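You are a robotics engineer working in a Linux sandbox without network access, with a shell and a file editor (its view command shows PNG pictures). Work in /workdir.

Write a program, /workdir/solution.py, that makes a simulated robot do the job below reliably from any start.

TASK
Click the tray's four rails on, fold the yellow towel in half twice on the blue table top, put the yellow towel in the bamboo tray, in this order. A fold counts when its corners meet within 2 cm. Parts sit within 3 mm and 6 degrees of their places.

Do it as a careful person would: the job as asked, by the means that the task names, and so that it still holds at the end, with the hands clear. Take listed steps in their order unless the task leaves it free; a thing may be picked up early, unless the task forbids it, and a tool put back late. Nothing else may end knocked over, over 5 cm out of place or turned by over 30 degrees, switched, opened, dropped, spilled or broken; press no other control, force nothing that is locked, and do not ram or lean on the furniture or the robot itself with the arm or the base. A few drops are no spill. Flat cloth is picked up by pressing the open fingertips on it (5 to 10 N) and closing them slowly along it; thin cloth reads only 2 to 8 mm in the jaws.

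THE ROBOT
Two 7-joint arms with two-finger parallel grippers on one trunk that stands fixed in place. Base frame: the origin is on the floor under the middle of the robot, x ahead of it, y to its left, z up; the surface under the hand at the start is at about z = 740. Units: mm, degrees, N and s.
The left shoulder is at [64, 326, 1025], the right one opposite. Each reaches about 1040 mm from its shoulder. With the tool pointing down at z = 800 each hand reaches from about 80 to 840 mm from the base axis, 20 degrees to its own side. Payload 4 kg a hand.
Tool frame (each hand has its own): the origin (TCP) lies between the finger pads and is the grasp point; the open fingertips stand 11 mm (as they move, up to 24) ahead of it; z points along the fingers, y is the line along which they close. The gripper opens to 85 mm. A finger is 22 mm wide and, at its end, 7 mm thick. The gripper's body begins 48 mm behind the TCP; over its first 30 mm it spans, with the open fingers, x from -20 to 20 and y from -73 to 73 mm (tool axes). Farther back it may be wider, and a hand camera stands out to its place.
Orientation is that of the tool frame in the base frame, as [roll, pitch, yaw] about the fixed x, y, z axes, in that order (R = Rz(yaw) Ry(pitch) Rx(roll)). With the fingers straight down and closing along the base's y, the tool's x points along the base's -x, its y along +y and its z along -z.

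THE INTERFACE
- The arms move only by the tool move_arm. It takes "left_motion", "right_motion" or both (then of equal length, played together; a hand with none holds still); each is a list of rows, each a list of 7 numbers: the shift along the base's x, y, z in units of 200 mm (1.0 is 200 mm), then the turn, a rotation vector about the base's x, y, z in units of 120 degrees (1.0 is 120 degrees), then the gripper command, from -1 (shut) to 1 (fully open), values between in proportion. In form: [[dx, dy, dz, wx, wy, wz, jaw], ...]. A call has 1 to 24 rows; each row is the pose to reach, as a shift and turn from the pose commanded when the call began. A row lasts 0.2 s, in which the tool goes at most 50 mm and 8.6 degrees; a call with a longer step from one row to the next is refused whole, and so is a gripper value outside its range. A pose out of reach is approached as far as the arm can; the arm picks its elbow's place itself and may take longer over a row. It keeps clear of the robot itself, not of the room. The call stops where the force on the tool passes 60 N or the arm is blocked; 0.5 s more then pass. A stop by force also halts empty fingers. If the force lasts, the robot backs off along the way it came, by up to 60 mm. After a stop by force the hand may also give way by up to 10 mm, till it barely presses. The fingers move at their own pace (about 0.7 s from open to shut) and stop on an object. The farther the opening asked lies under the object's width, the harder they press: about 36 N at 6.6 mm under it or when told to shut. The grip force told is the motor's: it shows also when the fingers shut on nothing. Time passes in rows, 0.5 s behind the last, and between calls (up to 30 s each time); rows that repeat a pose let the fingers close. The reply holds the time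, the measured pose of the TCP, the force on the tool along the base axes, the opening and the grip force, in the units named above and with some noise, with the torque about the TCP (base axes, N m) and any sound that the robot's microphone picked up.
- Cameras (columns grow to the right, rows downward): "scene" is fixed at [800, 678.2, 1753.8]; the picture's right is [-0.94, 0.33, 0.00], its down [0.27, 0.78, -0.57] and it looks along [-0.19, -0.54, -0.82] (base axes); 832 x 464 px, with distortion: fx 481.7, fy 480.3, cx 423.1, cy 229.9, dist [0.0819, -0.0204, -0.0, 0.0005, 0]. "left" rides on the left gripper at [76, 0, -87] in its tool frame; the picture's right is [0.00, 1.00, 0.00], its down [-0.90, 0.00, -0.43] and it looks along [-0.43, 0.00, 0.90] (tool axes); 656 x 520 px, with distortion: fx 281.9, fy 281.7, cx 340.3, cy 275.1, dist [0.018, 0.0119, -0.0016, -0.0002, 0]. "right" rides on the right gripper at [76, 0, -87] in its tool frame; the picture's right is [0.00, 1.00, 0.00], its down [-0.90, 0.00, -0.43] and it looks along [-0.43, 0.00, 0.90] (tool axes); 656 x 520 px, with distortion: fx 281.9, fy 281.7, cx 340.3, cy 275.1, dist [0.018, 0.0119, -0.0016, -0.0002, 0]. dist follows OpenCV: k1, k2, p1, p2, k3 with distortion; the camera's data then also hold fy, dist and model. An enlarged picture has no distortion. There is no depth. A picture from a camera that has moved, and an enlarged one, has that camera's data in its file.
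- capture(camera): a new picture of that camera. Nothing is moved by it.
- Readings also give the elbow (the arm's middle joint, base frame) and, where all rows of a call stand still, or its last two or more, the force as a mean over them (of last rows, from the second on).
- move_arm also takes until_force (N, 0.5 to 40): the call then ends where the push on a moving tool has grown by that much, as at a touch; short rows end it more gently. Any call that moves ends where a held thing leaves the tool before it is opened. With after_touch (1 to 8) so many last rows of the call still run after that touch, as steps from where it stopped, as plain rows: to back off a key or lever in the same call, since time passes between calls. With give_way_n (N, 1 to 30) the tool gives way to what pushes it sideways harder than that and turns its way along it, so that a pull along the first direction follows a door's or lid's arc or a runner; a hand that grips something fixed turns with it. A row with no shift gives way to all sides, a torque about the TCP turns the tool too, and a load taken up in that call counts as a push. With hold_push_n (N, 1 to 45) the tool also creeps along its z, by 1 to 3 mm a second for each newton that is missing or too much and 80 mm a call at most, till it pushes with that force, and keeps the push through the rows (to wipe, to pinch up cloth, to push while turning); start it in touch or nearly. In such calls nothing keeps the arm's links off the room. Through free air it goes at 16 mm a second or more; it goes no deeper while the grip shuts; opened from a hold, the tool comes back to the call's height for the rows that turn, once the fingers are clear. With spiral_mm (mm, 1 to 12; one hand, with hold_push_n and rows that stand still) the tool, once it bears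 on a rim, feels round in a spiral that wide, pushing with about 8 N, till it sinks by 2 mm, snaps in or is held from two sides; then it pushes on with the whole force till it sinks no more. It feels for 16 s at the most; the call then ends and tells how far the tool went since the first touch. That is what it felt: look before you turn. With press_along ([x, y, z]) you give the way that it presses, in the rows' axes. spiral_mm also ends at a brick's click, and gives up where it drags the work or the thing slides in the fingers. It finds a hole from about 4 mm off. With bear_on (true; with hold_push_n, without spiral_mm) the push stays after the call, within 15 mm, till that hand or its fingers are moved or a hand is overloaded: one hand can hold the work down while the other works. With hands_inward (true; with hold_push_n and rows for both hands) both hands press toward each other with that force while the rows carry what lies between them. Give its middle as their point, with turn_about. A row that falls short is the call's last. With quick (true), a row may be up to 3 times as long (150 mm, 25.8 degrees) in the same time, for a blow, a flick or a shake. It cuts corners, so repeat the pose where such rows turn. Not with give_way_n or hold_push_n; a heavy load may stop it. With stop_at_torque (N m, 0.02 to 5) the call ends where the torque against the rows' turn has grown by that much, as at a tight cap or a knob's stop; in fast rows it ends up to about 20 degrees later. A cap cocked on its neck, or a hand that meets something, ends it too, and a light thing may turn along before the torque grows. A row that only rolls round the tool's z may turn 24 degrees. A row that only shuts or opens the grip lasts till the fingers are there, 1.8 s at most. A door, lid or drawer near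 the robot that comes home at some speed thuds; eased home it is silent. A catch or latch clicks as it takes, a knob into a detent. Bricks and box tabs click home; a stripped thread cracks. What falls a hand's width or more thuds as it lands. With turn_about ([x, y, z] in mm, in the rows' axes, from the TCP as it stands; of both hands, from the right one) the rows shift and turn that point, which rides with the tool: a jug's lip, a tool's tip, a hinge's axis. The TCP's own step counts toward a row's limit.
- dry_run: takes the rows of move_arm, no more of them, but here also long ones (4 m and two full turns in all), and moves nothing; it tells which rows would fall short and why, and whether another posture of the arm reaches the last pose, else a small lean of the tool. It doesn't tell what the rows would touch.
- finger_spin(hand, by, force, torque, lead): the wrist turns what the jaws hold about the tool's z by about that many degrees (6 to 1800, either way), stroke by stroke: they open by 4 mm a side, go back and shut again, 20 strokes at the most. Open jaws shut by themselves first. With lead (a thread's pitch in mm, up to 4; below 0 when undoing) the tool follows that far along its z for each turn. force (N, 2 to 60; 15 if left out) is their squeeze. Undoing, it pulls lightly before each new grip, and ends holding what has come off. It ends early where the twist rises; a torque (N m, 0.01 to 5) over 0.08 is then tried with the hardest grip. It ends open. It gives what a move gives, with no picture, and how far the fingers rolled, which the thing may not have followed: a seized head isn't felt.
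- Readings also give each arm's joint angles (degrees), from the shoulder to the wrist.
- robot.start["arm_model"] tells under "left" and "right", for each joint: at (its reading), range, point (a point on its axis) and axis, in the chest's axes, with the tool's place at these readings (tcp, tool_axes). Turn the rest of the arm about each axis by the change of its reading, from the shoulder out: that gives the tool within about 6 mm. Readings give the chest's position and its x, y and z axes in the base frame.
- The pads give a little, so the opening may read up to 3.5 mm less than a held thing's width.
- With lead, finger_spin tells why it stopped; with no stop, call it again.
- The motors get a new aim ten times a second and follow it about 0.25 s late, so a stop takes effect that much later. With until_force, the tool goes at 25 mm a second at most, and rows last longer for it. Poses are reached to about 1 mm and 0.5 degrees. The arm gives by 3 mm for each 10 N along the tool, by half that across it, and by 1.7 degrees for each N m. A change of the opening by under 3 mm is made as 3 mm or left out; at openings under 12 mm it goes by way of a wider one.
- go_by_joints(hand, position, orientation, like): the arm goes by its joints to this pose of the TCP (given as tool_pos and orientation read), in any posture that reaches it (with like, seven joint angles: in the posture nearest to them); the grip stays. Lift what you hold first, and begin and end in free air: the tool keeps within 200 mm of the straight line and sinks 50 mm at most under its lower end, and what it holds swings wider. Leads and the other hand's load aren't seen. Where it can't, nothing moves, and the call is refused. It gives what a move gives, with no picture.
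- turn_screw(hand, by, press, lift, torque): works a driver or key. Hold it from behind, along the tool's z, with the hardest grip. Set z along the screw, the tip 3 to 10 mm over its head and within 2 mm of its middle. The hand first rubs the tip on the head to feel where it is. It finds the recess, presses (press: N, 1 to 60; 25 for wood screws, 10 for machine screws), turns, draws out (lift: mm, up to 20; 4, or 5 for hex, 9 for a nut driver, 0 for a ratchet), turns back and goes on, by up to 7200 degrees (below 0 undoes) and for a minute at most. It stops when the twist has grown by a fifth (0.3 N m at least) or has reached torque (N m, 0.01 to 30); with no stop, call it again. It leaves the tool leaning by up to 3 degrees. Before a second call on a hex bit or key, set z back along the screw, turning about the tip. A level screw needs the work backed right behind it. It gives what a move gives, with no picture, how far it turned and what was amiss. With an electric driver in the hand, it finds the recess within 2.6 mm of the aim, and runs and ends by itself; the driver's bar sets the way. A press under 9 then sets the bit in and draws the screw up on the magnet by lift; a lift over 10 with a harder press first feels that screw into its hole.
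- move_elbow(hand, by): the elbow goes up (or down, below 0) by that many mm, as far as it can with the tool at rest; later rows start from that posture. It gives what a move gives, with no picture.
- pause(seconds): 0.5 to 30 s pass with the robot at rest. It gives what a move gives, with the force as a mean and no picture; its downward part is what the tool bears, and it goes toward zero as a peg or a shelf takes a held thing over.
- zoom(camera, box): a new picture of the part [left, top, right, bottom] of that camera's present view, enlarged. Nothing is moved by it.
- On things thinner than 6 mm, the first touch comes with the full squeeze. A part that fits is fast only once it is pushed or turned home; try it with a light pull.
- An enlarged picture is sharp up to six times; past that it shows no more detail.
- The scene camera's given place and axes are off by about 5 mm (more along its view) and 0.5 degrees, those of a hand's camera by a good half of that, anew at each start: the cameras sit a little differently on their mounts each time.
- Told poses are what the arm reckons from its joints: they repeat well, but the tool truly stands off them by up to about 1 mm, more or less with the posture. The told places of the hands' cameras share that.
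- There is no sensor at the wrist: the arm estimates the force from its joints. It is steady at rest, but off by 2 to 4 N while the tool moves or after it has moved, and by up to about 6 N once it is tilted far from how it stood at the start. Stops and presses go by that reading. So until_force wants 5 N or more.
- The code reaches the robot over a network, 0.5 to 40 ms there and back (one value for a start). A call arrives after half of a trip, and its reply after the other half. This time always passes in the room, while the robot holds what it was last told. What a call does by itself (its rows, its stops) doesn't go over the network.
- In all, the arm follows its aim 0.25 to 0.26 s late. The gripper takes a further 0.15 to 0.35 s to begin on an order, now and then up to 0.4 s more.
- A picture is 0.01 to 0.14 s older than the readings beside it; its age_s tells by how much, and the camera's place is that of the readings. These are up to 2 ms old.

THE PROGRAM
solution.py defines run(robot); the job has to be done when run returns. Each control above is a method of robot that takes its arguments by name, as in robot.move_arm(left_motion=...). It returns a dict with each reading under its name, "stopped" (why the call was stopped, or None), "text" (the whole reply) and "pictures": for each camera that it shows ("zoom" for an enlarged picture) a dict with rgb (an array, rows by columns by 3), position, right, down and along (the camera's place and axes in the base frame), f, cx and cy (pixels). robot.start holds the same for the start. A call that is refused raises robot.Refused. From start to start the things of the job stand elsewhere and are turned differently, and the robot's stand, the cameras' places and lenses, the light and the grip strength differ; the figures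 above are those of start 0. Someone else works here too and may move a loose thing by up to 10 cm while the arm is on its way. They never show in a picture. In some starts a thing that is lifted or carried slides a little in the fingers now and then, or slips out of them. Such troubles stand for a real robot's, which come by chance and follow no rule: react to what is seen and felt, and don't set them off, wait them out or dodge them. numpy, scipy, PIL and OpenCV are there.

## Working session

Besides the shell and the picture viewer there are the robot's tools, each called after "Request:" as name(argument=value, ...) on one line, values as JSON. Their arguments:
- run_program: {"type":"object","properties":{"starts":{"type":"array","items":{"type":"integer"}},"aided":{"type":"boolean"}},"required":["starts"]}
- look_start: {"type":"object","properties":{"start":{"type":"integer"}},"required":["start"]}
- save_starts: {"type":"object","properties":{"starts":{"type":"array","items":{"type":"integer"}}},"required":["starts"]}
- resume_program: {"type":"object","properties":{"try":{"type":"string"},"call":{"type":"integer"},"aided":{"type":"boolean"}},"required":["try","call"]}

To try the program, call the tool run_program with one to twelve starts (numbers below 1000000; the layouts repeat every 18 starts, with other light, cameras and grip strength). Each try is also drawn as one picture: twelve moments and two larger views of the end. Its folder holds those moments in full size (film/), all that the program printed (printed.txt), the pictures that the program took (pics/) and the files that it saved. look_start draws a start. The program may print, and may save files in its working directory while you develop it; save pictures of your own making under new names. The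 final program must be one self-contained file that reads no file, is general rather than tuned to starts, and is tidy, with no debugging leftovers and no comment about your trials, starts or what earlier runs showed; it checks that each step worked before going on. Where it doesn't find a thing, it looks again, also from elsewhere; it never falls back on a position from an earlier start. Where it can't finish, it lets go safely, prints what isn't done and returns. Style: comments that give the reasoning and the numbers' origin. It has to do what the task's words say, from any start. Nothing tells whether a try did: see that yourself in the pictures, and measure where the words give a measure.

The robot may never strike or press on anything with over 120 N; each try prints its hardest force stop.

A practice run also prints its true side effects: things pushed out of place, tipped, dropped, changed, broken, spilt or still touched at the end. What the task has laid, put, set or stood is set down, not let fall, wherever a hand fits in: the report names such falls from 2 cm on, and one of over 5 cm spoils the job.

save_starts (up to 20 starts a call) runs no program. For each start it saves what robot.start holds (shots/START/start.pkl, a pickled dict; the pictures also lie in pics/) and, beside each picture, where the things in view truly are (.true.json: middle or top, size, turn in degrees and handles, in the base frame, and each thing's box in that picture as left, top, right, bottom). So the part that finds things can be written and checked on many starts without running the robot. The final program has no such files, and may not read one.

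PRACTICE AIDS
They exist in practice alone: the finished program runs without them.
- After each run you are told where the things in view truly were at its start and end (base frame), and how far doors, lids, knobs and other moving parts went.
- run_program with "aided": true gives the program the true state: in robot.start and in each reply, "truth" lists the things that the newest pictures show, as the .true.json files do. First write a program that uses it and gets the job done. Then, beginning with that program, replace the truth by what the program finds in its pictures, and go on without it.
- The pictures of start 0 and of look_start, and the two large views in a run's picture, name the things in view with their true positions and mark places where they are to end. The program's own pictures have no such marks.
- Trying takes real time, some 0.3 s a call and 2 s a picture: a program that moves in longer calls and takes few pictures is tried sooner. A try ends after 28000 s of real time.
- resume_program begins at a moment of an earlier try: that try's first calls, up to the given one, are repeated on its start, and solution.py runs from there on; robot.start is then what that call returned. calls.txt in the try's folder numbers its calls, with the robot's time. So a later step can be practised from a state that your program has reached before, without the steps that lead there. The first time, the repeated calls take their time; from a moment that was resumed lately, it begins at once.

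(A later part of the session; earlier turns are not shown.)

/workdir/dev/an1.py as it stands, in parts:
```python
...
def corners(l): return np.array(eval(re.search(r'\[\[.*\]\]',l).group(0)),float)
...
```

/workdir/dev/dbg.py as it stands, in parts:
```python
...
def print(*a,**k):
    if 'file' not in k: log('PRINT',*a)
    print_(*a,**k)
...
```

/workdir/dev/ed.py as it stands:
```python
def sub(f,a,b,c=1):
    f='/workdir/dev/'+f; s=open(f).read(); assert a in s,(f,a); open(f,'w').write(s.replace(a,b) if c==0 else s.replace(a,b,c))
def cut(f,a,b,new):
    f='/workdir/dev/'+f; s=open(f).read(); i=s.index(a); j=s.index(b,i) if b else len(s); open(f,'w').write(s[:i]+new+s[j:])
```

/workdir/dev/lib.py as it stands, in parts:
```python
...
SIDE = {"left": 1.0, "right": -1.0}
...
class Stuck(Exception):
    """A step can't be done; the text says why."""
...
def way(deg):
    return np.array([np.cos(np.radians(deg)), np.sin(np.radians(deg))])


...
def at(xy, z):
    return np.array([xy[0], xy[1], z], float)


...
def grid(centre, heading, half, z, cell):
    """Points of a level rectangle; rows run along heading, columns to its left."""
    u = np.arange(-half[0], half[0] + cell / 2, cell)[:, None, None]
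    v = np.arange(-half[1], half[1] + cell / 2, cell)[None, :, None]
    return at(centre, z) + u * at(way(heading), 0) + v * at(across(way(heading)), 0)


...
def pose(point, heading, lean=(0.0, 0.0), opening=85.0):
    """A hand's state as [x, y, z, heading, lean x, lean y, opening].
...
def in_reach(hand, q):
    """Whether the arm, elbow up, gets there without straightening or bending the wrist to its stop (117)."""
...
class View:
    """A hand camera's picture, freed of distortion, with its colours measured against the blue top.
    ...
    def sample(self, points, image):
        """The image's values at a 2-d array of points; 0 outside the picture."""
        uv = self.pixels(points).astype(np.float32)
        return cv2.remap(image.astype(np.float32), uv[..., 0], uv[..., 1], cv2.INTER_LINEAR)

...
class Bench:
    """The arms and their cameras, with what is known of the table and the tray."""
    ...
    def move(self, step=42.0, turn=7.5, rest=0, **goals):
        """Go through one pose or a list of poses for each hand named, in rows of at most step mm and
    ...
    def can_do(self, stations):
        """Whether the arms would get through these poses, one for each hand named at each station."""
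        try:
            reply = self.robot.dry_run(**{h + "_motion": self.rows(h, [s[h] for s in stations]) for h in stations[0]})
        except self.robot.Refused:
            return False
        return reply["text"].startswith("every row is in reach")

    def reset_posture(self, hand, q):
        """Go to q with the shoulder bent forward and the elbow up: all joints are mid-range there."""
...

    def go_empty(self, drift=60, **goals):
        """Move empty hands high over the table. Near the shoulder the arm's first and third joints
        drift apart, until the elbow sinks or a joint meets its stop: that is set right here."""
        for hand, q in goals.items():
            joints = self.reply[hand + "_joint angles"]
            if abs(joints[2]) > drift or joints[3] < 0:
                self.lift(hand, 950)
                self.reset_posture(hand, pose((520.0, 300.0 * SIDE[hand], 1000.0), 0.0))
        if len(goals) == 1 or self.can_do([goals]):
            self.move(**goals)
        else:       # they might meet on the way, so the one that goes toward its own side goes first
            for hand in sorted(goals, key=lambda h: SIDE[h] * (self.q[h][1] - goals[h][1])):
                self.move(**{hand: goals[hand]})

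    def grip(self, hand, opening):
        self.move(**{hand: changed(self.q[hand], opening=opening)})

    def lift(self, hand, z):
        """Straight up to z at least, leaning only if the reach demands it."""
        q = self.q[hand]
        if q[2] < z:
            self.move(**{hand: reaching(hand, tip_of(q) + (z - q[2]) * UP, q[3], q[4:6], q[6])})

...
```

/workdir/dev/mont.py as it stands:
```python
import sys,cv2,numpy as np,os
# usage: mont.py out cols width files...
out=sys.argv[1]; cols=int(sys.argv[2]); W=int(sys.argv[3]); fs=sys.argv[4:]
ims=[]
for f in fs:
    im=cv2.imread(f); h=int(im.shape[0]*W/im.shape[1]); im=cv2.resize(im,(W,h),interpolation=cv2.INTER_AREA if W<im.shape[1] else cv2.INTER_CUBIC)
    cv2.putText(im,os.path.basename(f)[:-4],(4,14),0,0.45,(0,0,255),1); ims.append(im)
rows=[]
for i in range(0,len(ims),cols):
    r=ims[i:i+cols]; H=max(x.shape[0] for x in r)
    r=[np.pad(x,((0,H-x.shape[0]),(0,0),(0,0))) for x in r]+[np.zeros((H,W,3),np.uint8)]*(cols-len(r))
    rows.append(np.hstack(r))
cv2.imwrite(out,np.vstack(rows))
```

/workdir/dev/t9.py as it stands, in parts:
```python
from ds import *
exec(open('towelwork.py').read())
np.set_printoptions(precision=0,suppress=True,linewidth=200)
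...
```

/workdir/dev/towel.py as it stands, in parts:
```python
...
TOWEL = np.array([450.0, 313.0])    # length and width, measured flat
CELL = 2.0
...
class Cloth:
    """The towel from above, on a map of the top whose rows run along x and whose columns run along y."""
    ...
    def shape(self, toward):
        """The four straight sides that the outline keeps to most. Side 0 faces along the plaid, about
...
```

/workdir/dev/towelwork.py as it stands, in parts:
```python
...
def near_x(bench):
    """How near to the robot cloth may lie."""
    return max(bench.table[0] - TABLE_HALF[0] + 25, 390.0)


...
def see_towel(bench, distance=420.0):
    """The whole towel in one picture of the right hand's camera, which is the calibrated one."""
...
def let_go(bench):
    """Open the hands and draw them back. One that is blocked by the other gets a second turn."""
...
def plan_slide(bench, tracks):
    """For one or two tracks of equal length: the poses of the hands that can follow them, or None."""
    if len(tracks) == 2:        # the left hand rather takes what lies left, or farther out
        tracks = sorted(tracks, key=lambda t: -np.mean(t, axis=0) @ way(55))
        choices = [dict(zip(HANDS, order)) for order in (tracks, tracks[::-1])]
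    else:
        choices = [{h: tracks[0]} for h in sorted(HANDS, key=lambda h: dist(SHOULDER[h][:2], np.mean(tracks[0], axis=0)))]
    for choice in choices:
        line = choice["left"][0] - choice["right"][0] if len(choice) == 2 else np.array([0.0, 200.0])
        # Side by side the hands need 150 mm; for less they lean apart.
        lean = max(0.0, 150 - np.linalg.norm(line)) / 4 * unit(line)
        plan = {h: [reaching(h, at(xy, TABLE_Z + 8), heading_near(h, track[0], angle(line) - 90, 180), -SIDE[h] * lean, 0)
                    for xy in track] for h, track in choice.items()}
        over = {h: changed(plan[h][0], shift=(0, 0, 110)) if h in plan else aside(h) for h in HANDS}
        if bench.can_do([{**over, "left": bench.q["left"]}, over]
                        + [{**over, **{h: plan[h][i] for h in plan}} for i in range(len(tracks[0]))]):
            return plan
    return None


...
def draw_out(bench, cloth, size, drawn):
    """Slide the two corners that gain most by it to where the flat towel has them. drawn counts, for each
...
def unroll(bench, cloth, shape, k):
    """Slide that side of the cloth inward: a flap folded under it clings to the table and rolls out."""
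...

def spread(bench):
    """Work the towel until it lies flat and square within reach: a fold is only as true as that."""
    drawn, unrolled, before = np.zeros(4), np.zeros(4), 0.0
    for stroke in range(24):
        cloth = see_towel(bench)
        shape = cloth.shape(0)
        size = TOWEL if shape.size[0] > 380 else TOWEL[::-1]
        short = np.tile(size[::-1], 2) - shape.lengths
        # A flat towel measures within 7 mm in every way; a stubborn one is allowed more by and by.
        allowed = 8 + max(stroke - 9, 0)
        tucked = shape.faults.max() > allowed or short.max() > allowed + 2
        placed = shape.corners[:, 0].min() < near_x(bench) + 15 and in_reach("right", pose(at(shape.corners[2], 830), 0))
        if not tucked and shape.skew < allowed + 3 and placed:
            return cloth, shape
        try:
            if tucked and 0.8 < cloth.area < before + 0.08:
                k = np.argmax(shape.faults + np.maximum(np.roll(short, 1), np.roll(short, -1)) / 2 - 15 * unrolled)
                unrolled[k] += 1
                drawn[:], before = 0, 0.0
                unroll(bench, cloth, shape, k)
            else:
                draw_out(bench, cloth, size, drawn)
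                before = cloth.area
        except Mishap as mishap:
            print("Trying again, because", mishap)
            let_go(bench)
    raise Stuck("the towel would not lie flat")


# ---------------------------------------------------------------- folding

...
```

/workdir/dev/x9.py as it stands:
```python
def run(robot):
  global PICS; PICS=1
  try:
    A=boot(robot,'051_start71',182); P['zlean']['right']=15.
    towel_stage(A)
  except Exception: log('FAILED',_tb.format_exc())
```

```bash
cd /workdir; R=$(ls -d runs/* | tail -1); echo $R; cat $R/log.txt | cut -c1-260; python3 dev/mont.py pics/m.png 4 400 $(ls $R/pics/*zoom.png) $(ls $R/c*.png)
```

```text
runs/059_start71
[3 312s] see 1.01 [[387,308,741],[391,-143,741],[702,-145,741],[700,308,741]] (451 311 453 313 552 547) 0.97 747
[15 325s] see 1.01 [[379,282,741],[390,-169,741],[702,-161,741],[690,290,741]] (451 312 451 311 548 548) 0.99 747
[24 336s] < unroll None side 2 [3.1 3.7 9.  9. ] [450.5 310.6 455.  317. ]
[30 341s] see 0.98 [[495,284,741],[494,-161,741],[792,-172,741],[808,279,741]] (445 298 451 313 544 541) 0.97 752
[41 359s]   reset left
[43 363s]   STOP stopped in row 8 (left hand): the arm was blocked (hand on the other arm) None
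[43 365s] FAILED Traceback (most recent call last):
  File "solution.py", line 1614, in run
    towel_stage(A)
    ~~~~~~~~~~~^^^
  File "solution.py", line 1608, in towel_stage
    C,S=spread(A); log('SPREAD',S.lengths,S.faults,S.skew)
        ~~~~~~^^^
  File "solution.py", line 1267, in spread
    cloth = see_towel(bench)
  File "solution.py", line 1569, in see_towel
    C=_see(A,*a); draw(C); keep(A); tc(f'see {C.area:.2f}'); return C
  File "solution.py", line 1135, in see_towel
    view = bench.look_at("right", xy, distance)
  File "solution.py", line 373, in look_at
    self.go_empty(**{OTHER[hand]: aside(OTHER[hand]), hand: viewing(hand, at(xy, TABLE_Z), heading, distance)})
    ~~~~~~~~~~~~~^^^^^^^^^^^^^^^^^^^^^^^^^^^^^^^^^^^^^^^^^^^^^^^^^^^^^^^^^^^^^^^^^^^^^^^^^^^^^^^^^^^^^^^^^^^^^^
  File "solution.py", line 351, in go_empty
    self.move(**goals)
    ~~~~~~~~~^^^^^^^^^
  File "solution.py", line 315, in move
    raise Mishap(reply["stopped"].split(";")[0])
<run_path>.Mishap: stopped in row 8 (left hand): the arm was blocked (hand on the other arm)
ls: cannot access 'runs/059_start71/pics/*zoom.png': No such file or directory
```

```bash
cd /workdir; tail -9 runs/059_start71/joints.txt; python3 dev/mont.py pics/m.png 3 472 runs/059_start71/c0*.png
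```

```text
33 move_arm 347 [794, 265, 882] [-2, 76, -76, 18, 73, 93, 75] [466, 355, 1134] [507, 266, 882] [53, 73, -5, 9, 4, 92, 36] [309, -13, 1146]
35 move_arm 349 [793, 264, 773] [-7, 83, -74, 31, 74, 82, 68] [472, 392, 1085] [506, 268, 773] [52, 74, -5, 27, 5, 73, 35] [313, -14, 1141]
36 move_arm 351 [794, 264, 764] [-7, 83, -74, 32, 74, 82, 68] [473, 392, 1080] [507, 269, 766] [52, 75, -5, 27, 5, 72, 35] [313, -13, 1136]
37 move_arm 354 [692, 269, 764] [-18, 78, -72, 59, 70, 80, 53] [448, 464, 1117] [404, 270, 765] [59, 69, -5, 40, 5, 71, 27] [268, 3, 1175]
38 move_arm 355 [689, 270, 876] [-16, 70, -75, 53, 65, 91, 56] [435, 449, 1175] [399, 268, 873] [59, 64, -5, 32, 5, 85, 28] [259, -10, 1213]
39 move_arm 358 [689, 270, 878] [-16, 70, -75, 53, 65, 91, 56] [434, 449, 1176] [399, 268, 873] [59, 64, -5, 32, 5, 85, 28] [259, -10, 1213]
40 move_arm 359 [689, 269, 950] [-14, 65, -77, 45, 64, 99, 60] [426, 430, 1207] [399, 268, 873] [59, 64, -5, 32, 5, 85, 28] [259, -10, 1212]
41 go_by_joints 363 [520, 300, 1000] [3, 23, -1, 86, 0, 71, -4] [225, 327, 1412] [399, 268, 873] [59, 64, -5, 32, 5, 85, 28] [259, -10, 1213]
43 move_arm 365 [515, 268, 1027] [0, 18, -1, 90, -9, 68, -7] [189, 334, 1425] [441, 177, 945] [61, 56, 6, 37, 8, 93, -9] [234, -28, 1260]
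```

View /workdir/pics/m.png

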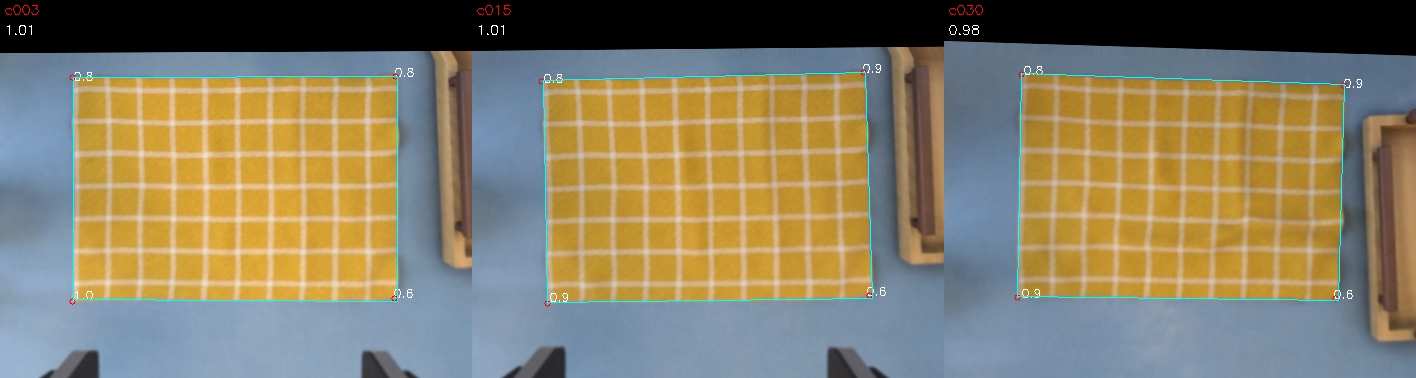

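```bash
cd /workdir/dev; cat off.py; ls ../runs/059_start71/pics ../runs/059_start71; cat > t11.py <<'E'
exec(open('offl.py').read().split('def arm')[0])
import json,pickle,glob,types
def loadv(f,B,h='right',w=85):
    p=json.load(open(f[:-4]+'.json')); p['rgb']=cv2.imread(f)[...,::-1]; return View(p,B.mount[h],w,B.tint[h])
def loadb(f): return (lambda B:(vars(B).update(pickle.load(open(f,'rb'))),B)[1])(Bench.__new__(Bench))
if __name__=='__main__':
    B=loadb('../runs/059_start71/state15.pkl'); f=sorted(glob.glob('../runs/059_start71/pics/*right.png')); print(f)
    v=loadv(f[-4],B); C=Cloth(B,v); S=C.shape(0); print(S,C.whole)
    L=grid(S.corners[3],180,(50,50),742,.25); im=np.clip(v.sample(L,np.exp(v.log)-12),0,255)[...,::-1]
    m=ndimage.map_coordinates(C.mask.astype(float),np.moveaxis(L[...,:2]-C.xy[0,0],2,0)/CELL,order=0)
    cv2.imwrite('../pics/m.png',np.hstack([im]+[np.dstack([np.clip(a,0,1)*255]*3) for a in (m,v.sample(L,v.red)*2,v.sample(L,v.seen))]))
E
python3 t11.py
```

```text
import json,glob,os,sys,pickle
import cv2,numpy as np
np.set_printoptions(precision=1,suppress=True,linewidth=200)
def loadpic(png):
    d=json.load(open(png[:-4]+'.json')); d['rgb']=cv2.imread(png)[...,::-1].copy(); return d
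def show(name,ims,cols=3):
    ims=[(im if im.ndim==3 else np.dstack([im]*3)) for im in ims]
    ims=[(im*255 if im.dtype==bool else im).astype(np.uint8) for im in ims]
    H=max(i.shape[0] for i in ims); W=max(i.shape[1] for i in ims)
    ims=[np.pad(i,((0,H-i.shape[0]),(0,W-i.shape[1]),(0,0))) for i in ims]
    cols=min(cols,len(ims))
    ims+= [np.zeros((H,W,3),np.uint8)]*(-len(ims)%cols)
    cv2.imwrite('/workdir/pics/'+name+'.png',np.vstack([np.hstack(ims[i:i+cols]) for i in range(0,len(ims),cols)])[...,::-1])
../runs/059_start71:
c003.png
c015.png
c030.png
calls.txt
film
film.png
joints.txt
log.txt
pics
printed.txt
solution.py
state.pkl
state15.pkl
state3.pkl
state30.pkl

../runs/059_start71/pics:
218_right.json
218_right.png
221_right.json
221_right.png
225_right.json
225_right.png
233_right.json
233_right.png
238_right.json
238_right.png
246_right.json
246_right.png
249_right.json
249_right.png
254_right.json
254_right.png
['../runs/059_start71/pics/218_right.png', '../runs/059_start71/pics/221_right.png', '../runs/059_start71/pics/225_right.png', '../runs/059_start71/pics/233_right.png', '../runs/059_start71/pics/238_right.png', '../runs/059_start71/pics/246_right.png', '../runs/059_start71/pics/249_right.png', '../runs/059_start71/pics/254_right.png']
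Shape(corners=array([[ 602.07002411, -164.83085826],
       [ 593.41143018,  189.04008658],
       [ 383.58055579,  238.89848152],
       [ 303.46936703, -175.92451595]]), faults=array([44.66702643, 44.66702643, 86.98963977, 86.98963977])) False[ WARN:0@0.529] global loadsave.cpp:1063 imwrite_ Unsupported depth image for selected encoder is fallbacked to CV_8U.
```

View /workdir/pics/m.png

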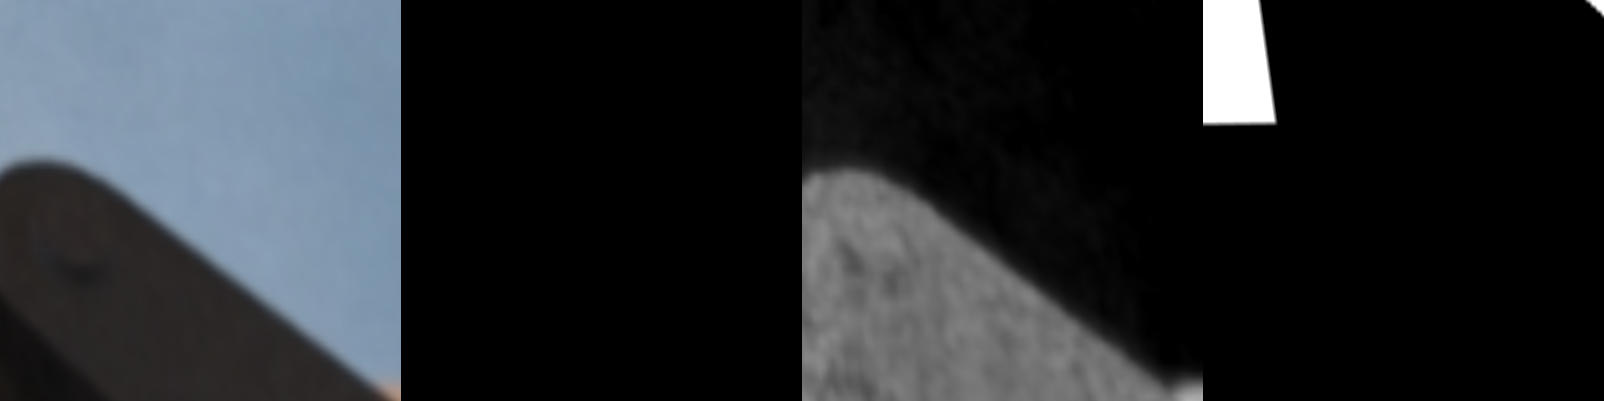

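```bash
cd /workdir/dev; sed -i 's/f\[-4\]/f[3]/' t11.py; python3 t11.py 2>&1 | tail -5; python3 mont.py ../pics/m.png 1 1000 ../pics/m.png
```

```text
['../runs/059_start71/pics/218_right.png', '../runs/059_start71/pics/221_right.png', '../runs/059_start71/pics/225_right.png', '../runs/059_start71/pics/233_right.png', '../runs/059_start71/pics/238_right.png', '../runs/059_start71/pics/246_right.png', '../runs/059_start71/pics/249_right.png', '../runs/059_start71/pics/254_right.png']
Shape(corners=array([[ 702.52649337, -162.72824757],
       [ 691.27336557,  287.69754112],
       [ 380.62928848,  281.59612165],
       [ 385.70058374, -173.43546939]]), faults=array([3.06104695, 3.74434635, 9.00543789, 9.00543789])) True
```

View /workdir/pics/m.png

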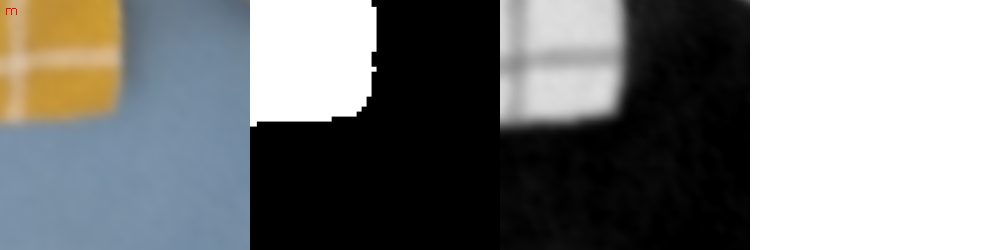

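```bash
cd /workdir/dev; python3 - <<'E'
exec(open('ed.py').read())
cut('lib.py','    def go_empty(','    def grip(','''    def go_empty(self, drift=60, **goals):
        """Move empty hands high over the table. Near the shoulder the arm's first and third joints
        drift apart, until the elbow sinks or a joint meets its stop: that is set right here."""
        if len(goals) == 2:
            lines = [self.q["left"][:2] - self.q["right"][:2], goals["left"][:2] - goals["right"][:2]]
            if min(line[1] for line in lines) < 240:        # they might meet: who goes toward its own side goes first
                for hand in sorted(goals, key=lambda h: SIDE[h] * (self.q[h][1] - goals[h][1])):
                    self.go_empty(drift, **{hand: goals[hand]})
                return
        for hand in goals:
            joints = self.reply[hand + "_joint angles"]
            if abs(joints[2]) > drift or joints[3] < 0:
                self.lift(hand, 950)
                self.reset_posture(hand, pose((520.0, 300.0 * SIDE[hand], 1000.0), 0.0))
        self.move(**goals)

''')
cut('towelwork.py','def spread(','# ---------------------------------------------------------------- folding','''def spread(bench):
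    """Work the towel until it lies open and within reach. Ripples do no harm, for it is hung up next; flaps do."""
    drawn, unrolled, before = np.zeros(4), np.zeros(4), 0.0
    for stroke in range(24):
        try:
            cloth = see_towel(bench)
            shape = cloth.shape(0)
            size = TOWEL if shape.size[0] > 380 else TOWEL[::-1]
            short = np.tile(size[::-1], 2) - shape.lengths
            # The cloth bends over about 25 mm, so no flap is smaller; a stubborn towel is allowed more by and by.
            allowed = 13 + max(stroke - 12, 0)
            tucked = shape.faults.max() > allowed or short.max() > allowed + 3
            placed = shape.corners[:, 0].min() < near_x(bench) + 30 and in_reach("right", pose(at(shape.corners[2], 830), 0))
            if not tucked and shape.skew < 25 and placed:
                return cloth, shape
            if tucked and 0.8 < cloth.area < before + 0.08:
                k = np.argmax(shape.faults + np.maximum(np.roll(short, 1), np.roll(short, -1)) / 2 - 15 * unrolled)
                unrolled[k] += 1
                drawn[:], before = 0, 0.0
                unroll(bench, cloth, shape, k)
            else:
                before = cloth.area
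                draw_out(bench, cloth, size, drawn)
        except Mishap as mishap:
            print("Trying again, because", mishap)
            let_go(bench)
    raise Stuck("the towel would not lie flat")


''')
E
./b.sh cx.py x5.py x9.py
```

```text
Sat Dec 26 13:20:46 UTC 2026
```

Request:
resume_program(try="051_start71", call=182, aided=true)

```text
start 71: the program ran to its end; ended at 342 s after 24 calls; force stops 0; side effects: none; picture: runs/060_start71/film.png
truly, at the start (base frame, mm): bamboo tray middle [598.0, -316.0, 758.0], turned 92.0 degrees; long tray rail middle [381.0, 124.0, 747.0], turned 102.0 degrees; long tray rail middle [365.0, 356.0, 747.0], turned -120.0 degrees; short tray rail middle [432.0, 240.0, 753.0], turned -1.0 degrees; short tray rail middle [639.0, 174.0, 747.0], turned -108.0 degrees; yellow towel middle [519.0, -41.0, 760.0], its own corners [[458.0, 59.0, 741.0], [455.0, -84.0, 741.0], [633.0, -103.0, 741.0], [579.0, 87.0, 741.0]], 22% lying open; blue table top top [571.0, -65.0, 740.0], turned 90.0 degrees; bamboo tray top [598.0, -316.0, 748.0], turned -88.0 degrees; cutlery divider middle [411.0, 510.0, 795.0], turned -90.0 degrees; cutlery holder middle [508.0, 510.0, 784.0], turned -90.0 degrees; cutlery divider middle [375.0, 510.0, 795.0], turned -90.0 degrees; divider packing middle [393.0, 510.0, 752.0], turned -90.0 degrees; drain bung middle [313.0, 510.0, 751.0], turned -90.0 degrees; glass prong middle [485.0, 595.0, 801.0], turned -90.0 degrees; glass prong middle [529.0, 595.0, 801.0], turned -90.0 degrees; glass prong middle [441.0, 595.0, 801.0], turned -90.0 degrees
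truly, at the end (base frame, mm): bamboo tray middle [598.0, -316.0, 758.0], turned 92.0 degrees; long tray rail middle [602.0, -422.0, 779.0], turned 92.0 degrees; long tray rail middle [593.0, -210.0, 779.0], turned 92.0 degrees; short tray rail middle [455.0, -322.0, 779.0], turned -88.0 degrees; short tray rail middle [741.0, -311.0, 779.0], turned -88.0 degrees; yellow towel middle [544.0, 56.0, 741.0], its own corners [[386.0, 284.0, 741.0], [391.0, -170.0, 741.0], [703.0, -167.0, 741.0], [699.0, 283.0, 741.0]], 99% lying open; blue table top top [571.0, -65.0, 740.0], turned 90.0 degrees; bamboo tray top [598.0, -316.0, 748.0], turned -88.0 degrees; cutlery holder middle [508.0, 510.0, 784.0], turned -90.0 degrees; glass prong middle [529.0, 595.0, 801.0], turned -90.0 degrees; cutlery divider middle [411.0, 510.0, 795.0], turned -90.0 degrees; glass prong middle [485.0, 595.0, 801.0], turned -90.0 degrees; divider packing middle [393.0, 510.0, 752.0], turned -90.0 degrees; cutlery divider middle [375.0, 510.0, 795.0], turned -90.0 degrees; prong packing middle [463.0, 595.0, 753.0], turned -90.0 degrees; glass prong middle [441.0, 595.0, 801.0], turned -90.0 degrees
```

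```bash
cd /workdir; R=$(ls -d runs/* | tail -1); echo $R; cat $R/log.txt | cut -c1-260; python3 dev/mont.py pics/m.png 4 400 $(ls $R/pics/*zoom.png) $(ls $R/c*.png)
```

```text
runs/060_start71
[2 312s] see 1.01 [[387,308,741],[391,-143,741],[702,-145,741],[700,308,741]] (451 311 453 313 552 547) 0.97 747
[12 326s] see 1.00 [[399,297,741],[391,-149,741],[701,-165,741],[711,288,741]] (446 310 453 312 552 542) 0.98 747
[22 338s] see 1.01 [[386,284,741],[391,-170,741],[703,-167,741],[699,283,741]] (454 312 450 313 551 548) 0.99 747
[22 338s] SPREAD [451.9 312.7 454.7 316.8] [3.2 3.2 7.9 7.9] 2.35
[24 341s]   REACH (left_joint angles: [5.0, 53.4, 1.2, 61.2, -3.3, 65.4, -3.2] right_joint angles: [53.9, 52.3, 9.1, 42.0, -6.4, 87.2, -47.6] right hand out of reach, approached as far as the arm can: row 5 (row 5: the arm would meet the other arm; short by 39
[24 342s] FAILED Traceback (most recent call last):
  File "solution.py", line 1616, in run
    towel_stage(A)
    ~~~~~~~~~~~^^^
  File "solution.py", line 1611, in towel_stage
    fold_stage(A,S)
    ~~~~~~~~~~^^^^^
  File "solution.py", line 1595, in fold_stage
    first_fold(A,S)
    ~~~~~~~~~~^^^^^
  File "solution.py", line 1405, in first_fold
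    corners = pinch_edge(bench, holds, {"left": far, "right": near}, heading, inward)
  File "solution.py", line 1593, in pinch_edge
    r=_pe(b,*a); show(b,'  pinched'); log('   corners',list(r.values())); return r
  File "solution.py", line 1331, in pinch_edge
    hover(bench, {h: astride(h, holds[h], corners[h], heading, inward) for h in holds}, 70)
    ~~~~~^^^^^^^^^^^^^^^^^^^^^^^^^^^^^^^^^^^^^^^^^^^^^^^^^^^^^^^^^^^^^^^^^^^^^^^^^^^^^^^^^^
  File "solution.py", line 1152, in hover
    bench.go_empty(30, **{h: changed(poses[h], shift=height * UP) if h in poses else aside(h) for h in HANDS})
    ~~~~~~~~~~~~~~^^^^^^^^^^^^^^^^^^^^^^^^^^^^^^^^^^^^^^^^^^^^^^^^^^^^^^^^^^^^^^^^^^^^^^^^^^^^^^^^^^^^^^^^^^^^
  File "solution.py", line 349, in go_empty
    self.go_empty(drift, **{hand: goals[hand]})
    ~~~~~~~~~~~~~^^^^^^^^^^^^^^^^^^^^^^^^^^^^^^
  File "solution.py", line 356, in go_empty
    self.move(**goals)
    ~~~~~~~~~^^^^^^^^^
  File "solution.py", line 317, in move
    raise Mishap("a pose was out of reach")
<run_path>.Mishap: a pose was out of reach
ls: cannot access 'runs/060_start71/pics/*zoom.png': No such file or directory
```

```bash
cd /workdir/dev; python3 - <<'E'
exec(open('ed.py').read())
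cut('lib.py','''        if len(goals) == 2:
            lines''','    def grip(','''        def in_turn():      # who goes toward its own side goes first
            for hand in sorted(goals, key=lambda h: SIDE[h] * (self.q[h][1] - goals[h][1])):
                self.go_empty(drift, **{hand: goals[hand]})

        if len(goals) == 2 and self.q["left"][1] - self.q["right"][1] < 160:
            return in_turn()
        for hand in goals:
            joints = self.reply[hand + "_joint angles"]
            if abs(joints[2]) > drift or joints[3] < 0:
                self.lift(hand, 950)
                self.reset_posture(hand, pose((520.0, 300.0 * SIDE[hand], 1000.0), 0.0))
        # Arms that move together make way for each other with their elbows, but may meet on the way.
        if len(goals) == 2 and not self.can_do([goals]):
            return in_turn()
        self.move(**goals)

''')
sub('towelwork.py','''bench.can_do([{**over, "left": bench.q["left"]}, over]
                        + [{**over''','''bench.can_do([over] + [{**over''')
E
grep -n "can_do" towelwork.py; ./b.sh cx.py x5.py x9.py
```

```text
86:        if bench.can_do([over] + [{**over, **{h: plan[h][i] for h in plan}} for i in range(len(tracks[0]))]):
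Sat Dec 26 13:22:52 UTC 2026
```

Request:
resume_program(try="051_start71", call=182, aided=true)

```text
start 71: the program ran to its end; ended at 490 s after 129 calls; force stops 0; side effects: none; picture: runs/061_start71/film.png
truly, at the start (base frame, mm): bamboo tray middle [598.0, -316.0, 758.0], turned 92.0 degrees; long tray rail middle [381.0, 124.0, 747.0], turned 102.0 degrees; long tray rail middle [365.0, 356.0, 747.0], turned -120.0 degrees; short tray rail middle [432.0, 240.0, 753.0], turned -1.0 degrees; short tray rail middle [639.0, 174.0, 747.0], turned -108.0 degrees; yellow towel middle [519.0, -41.0, 760.0], its own corners [[458.0, 59.0, 741.0], [455.0, -84.0, 741.0], [633.0, -103.0, 741.0], [579.0, 87.0, 741.0]], 22% lying open; blue table top top [571.0, -65.0, 740.0], turned 90.0 degrees; bamboo tray top [598.0, -316.0, 748.0], turned -88.0 degrees; cutlery divider middle [411.0, 510.0, 795.0], turned -90.0 degrees; cutlery holder middle [508.0, 510.0, 784.0], turned -90.0 degrees; cutlery divider middle [375.0, 510.0, 795.0], turned -90.0 degrees; divider packing middle [393.0, 510.0, 752.0], turned -90.0 degrees; drain bung middle [313.0, 510.0, 751.0], turned -90.0 degrees; glass prong middle [485.0, 595.0, 801.0], turned -90.0 degrees; glass prong middle [529.0, 595.0, 801.0], turned -90.0 degrees; glass prong middle [441.0, 595.0, 801.0], turned -90.0 degrees
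truly, at the end (base frame, mm): bamboo tray middle [486.0, -224.0, 758.0], turned 179.0 degrees; long tray rail middle [592.0, -227.0, 779.0], turned 179.0 degrees; long tray rail middle [381.0, -222.0, 779.0], turned 179.0 degrees; short tray rail middle [483.0, -367.0, 779.0], turned -1.0 degrees; short tray rail middle [490.0, -82.0, 779.0], turned -1.0 degrees; yellow towel middle [480.0, -232.0, 754.0], its own corners [[559.0, -341.0, 749.0], [560.0, -334.0, 749.0], [531.0, -344.0, 750.0], [526.0, -345.0, 749.0]], 26% lying open; blue table top top [571.0, -65.0, 740.0], turned 90.0 degrees; bamboo tray top [486.0, -224.0, 748.0], turned -1.0 degrees; cutlery divider middle [411.0, 510.0, 795.0], turned -90.0 degrees; cutlery divider middle [375.0, 510.0, 795.0], turned -90.0 degrees; cutlery holder middle [508.0, 510.0, 784.0], turned -90.0 degrees; divider packing middle [393.0, 510.0, 752.0], turned -90.0 degrees; glass prong middle [397.0, 595.0, 801.0], turned -90.0 degrees; glass prong middle [441.0, 595.0, 801.0], turned -90.0 degrees; drain bung middle [313.0, 510.0, 751.0], turned -90.0 degrees; glass prong middle [485.0, 595.0, 801.0], turned -90.0 degrees
```

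```bash
cd /workdir; R=$(ls -d runs/* | tail -1); echo $R; cat $R/log.txt | cut -c1-260 | grep -v "^    \|^  File"; python3 dev/mont.py pics/m.png 4 400 $(ls $R/pics/*zoom.png) $(ls $R/c*.png)
```

```text
runs/061_start71
[3 312s] see 1.01 [[387,308,741],[391,-143,741],[702,-145,741],[700,308,741]] (451 311 453 313 552 547) 0.97 747
[15 326s] see 1.00 [[399,296,741],[391,-149,741],[700,-166,741],[712,286,741]] (445 309 452 313 551 541) 0.98 747
[27 340s] see 1.01 [[387,283,741],[393,-169,741],[706,-166,741],[699,285,741]] (452 313 451 312 551 547) 0.99 747
[27 340s] SPREAD [451.3 313.2 454.1 316.3] [4.  4.  7.5 7.5] 2.09
[35 350s]   pinched [[389,248,1],[394,-161,1],[705,-161,1],[702,242,3]] (409 311 403 313 517 507) w 6.00 6.40 tips [[683,242,0],[409,244,1]] top 18
[35 350s]    corners ([700.7 283.4] [388.5 281.8])
[38 358s]   carried [[370,-37,439],[381,-24,15],[348,284,17],[369,273,440]] (424 310 424 310 531 519) w 2.30 2.30 tips [[370,255,438],[371,-16,438]] top 456
[42 369s]   carried [[514,-37,130],[392,-25,2],[397,284,1],[514,273,133]] (177 309 177 310 365 348) w 2.30 2.30 tips [[515,256,130],[515,-16,129]] top 149
[44 369s]    corners ([398.  283.8] [393.  -24.7])
[46 373s]   carried [[434,-26,10],[378,-22,2],[400,285,1],[441,280,12]] (57 308 43 306 313 309) w 2.30 2.30 tips [[440,264,10],[434,-5,9]] top 25
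[48 374s]   open [[395,-20,12],[378,-22,2],[402,287,1],[415,287,3]] (20 310 13 308 307 311) w 39.6 40.0 tips [[423,264,20],[415,-5,13]] top 26
[55 382s] see 0.52 [[390,-18,746],[378,-23,742],[402,287,741],[415,287,743]] (14 311 13 306 305 312) 0.50 763
[55 382s] FOLD1 [321.6 227.3 321.  225.7] [4.3 7.2 7.2 6. ] 1.73
[62 392s]   pinched [[399,-25,3],[387,-30,2],[407,283,1],[421,282,3]] (13 314 14 308 308 314) w 5.60 84.8 tips [[571,-2,1],[401,-400,256]] top 22
[62 392s]    corners ([591.  -43.3])
[64 394s]   carried [[400,-26,3],[388,-30,2],[407,283,1],[421,282,3]] (13 314 14 309 309 314) w 4.00 84.8 tips [[560,1,47],[401,-400,255]] top 68
[67 402s]    corners ([388.1 -30.2])
[70 408s]   scooped [[380,-23,23],[381,-23,21],[407,283,1],[421,282,3]] (2 308 14 308 308 308) w 4.00 2.30 tips [[561,2,48],[409,-2,8]] top 69
[73 415s]   carried [[607,-15,342],[609,-12,343],[625,-17,31],[625,-10,33]] (4 312 7 310 312 310) w 4.00 2.30 tips [[610,172,312],[610,14,317]] top 347
[76 423s]   carried [[499,-14,120],[500,-11,120],[555,-13,1],[542,-14,1]] (3 131 13 127 132 126) w 4.00 2.30 tips [[495,174,90],[499,13,93]] top 122
[78 423s]    corners ([547.2 206.4] [554.8 -12.3])
[80 425s]   carried [[527,-22,36],[529,-18,38],[556,-9,8],[544,-10,1]] (5 41 14 41 42 41) w 3.60 2.30 tips [[518,174,13],[527,6,11]] top 39
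[82 426s]   open [[539,-13,42],[570,7,36],[561,-8,1],[548,-9,1]] (37 39 13 42 47 44) w 40.0 40.8 tips [[534,185,18],[550,-5,7]] top 44
[89 433s] see 0.27 [[492,-12,758],[589,0,742],[561,-9,742],[548,-10,741]] (99 29 13 59 71 42) 0.26 794
[89 433s] FOLD2 [229.8 139.9 234.3 184.6] [12.9  4.8  4.8 12.9] 20.4
[92 436s] > drag_tray [ 480. -225.   90.]
[106 456s] see 0.27 [[492,-12,758],[589,0,742],[561,-9,742],[548,-10,741]] (99 29 13 59 71 42) 0.26 794
[114 466s]   pinched [[494,-11,18],[591,-6,2],[561,-13,1],[547,-14,1]] (98 31 14 56 69 45) w 3.60 7.50 tips [[460,183,2],[456,19,3]] top 41
[114 466s]    corners ([412.3 210.3] [407.9 -11.6])
[118 477s]   carried [[555,-343,13],[558,-334,9],[535,-344,17],[533,-344,16]] (10 26 2 22 20 28) w 3.60 5.20 tips [[549,-143,127],[545,-314,127]] top 160
[120 481s]   carried [[561,-340,9],[563,-333,9],[533,-343,10],[528,-344,9]] (7 32 5 33 28 37) w 3.60 5.20 tips [[456,-141,16],[452,-310,16]] top 48
[122 483s]   open [[559,-342,9],[560,-334,9],[531,-343,10],[525,-345,9]] (8 30 6 34 28 37) w 40.4 40.4 tips [[435,-140,10],[433,-310,13]] top 39
[129 490s] see 0.26 [[559,-341,749],[560,-334,749],[531,-344,750],[526,-345,749]] (7 31 5 33 28 36) 0.26 773
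[129 490s] STOWED [226.9 158.1 229.8 159.4] [11.6  6.7  3.9  4.7] [ 484.2 -224.2] [ 486.4 -223.7   88.7]
```

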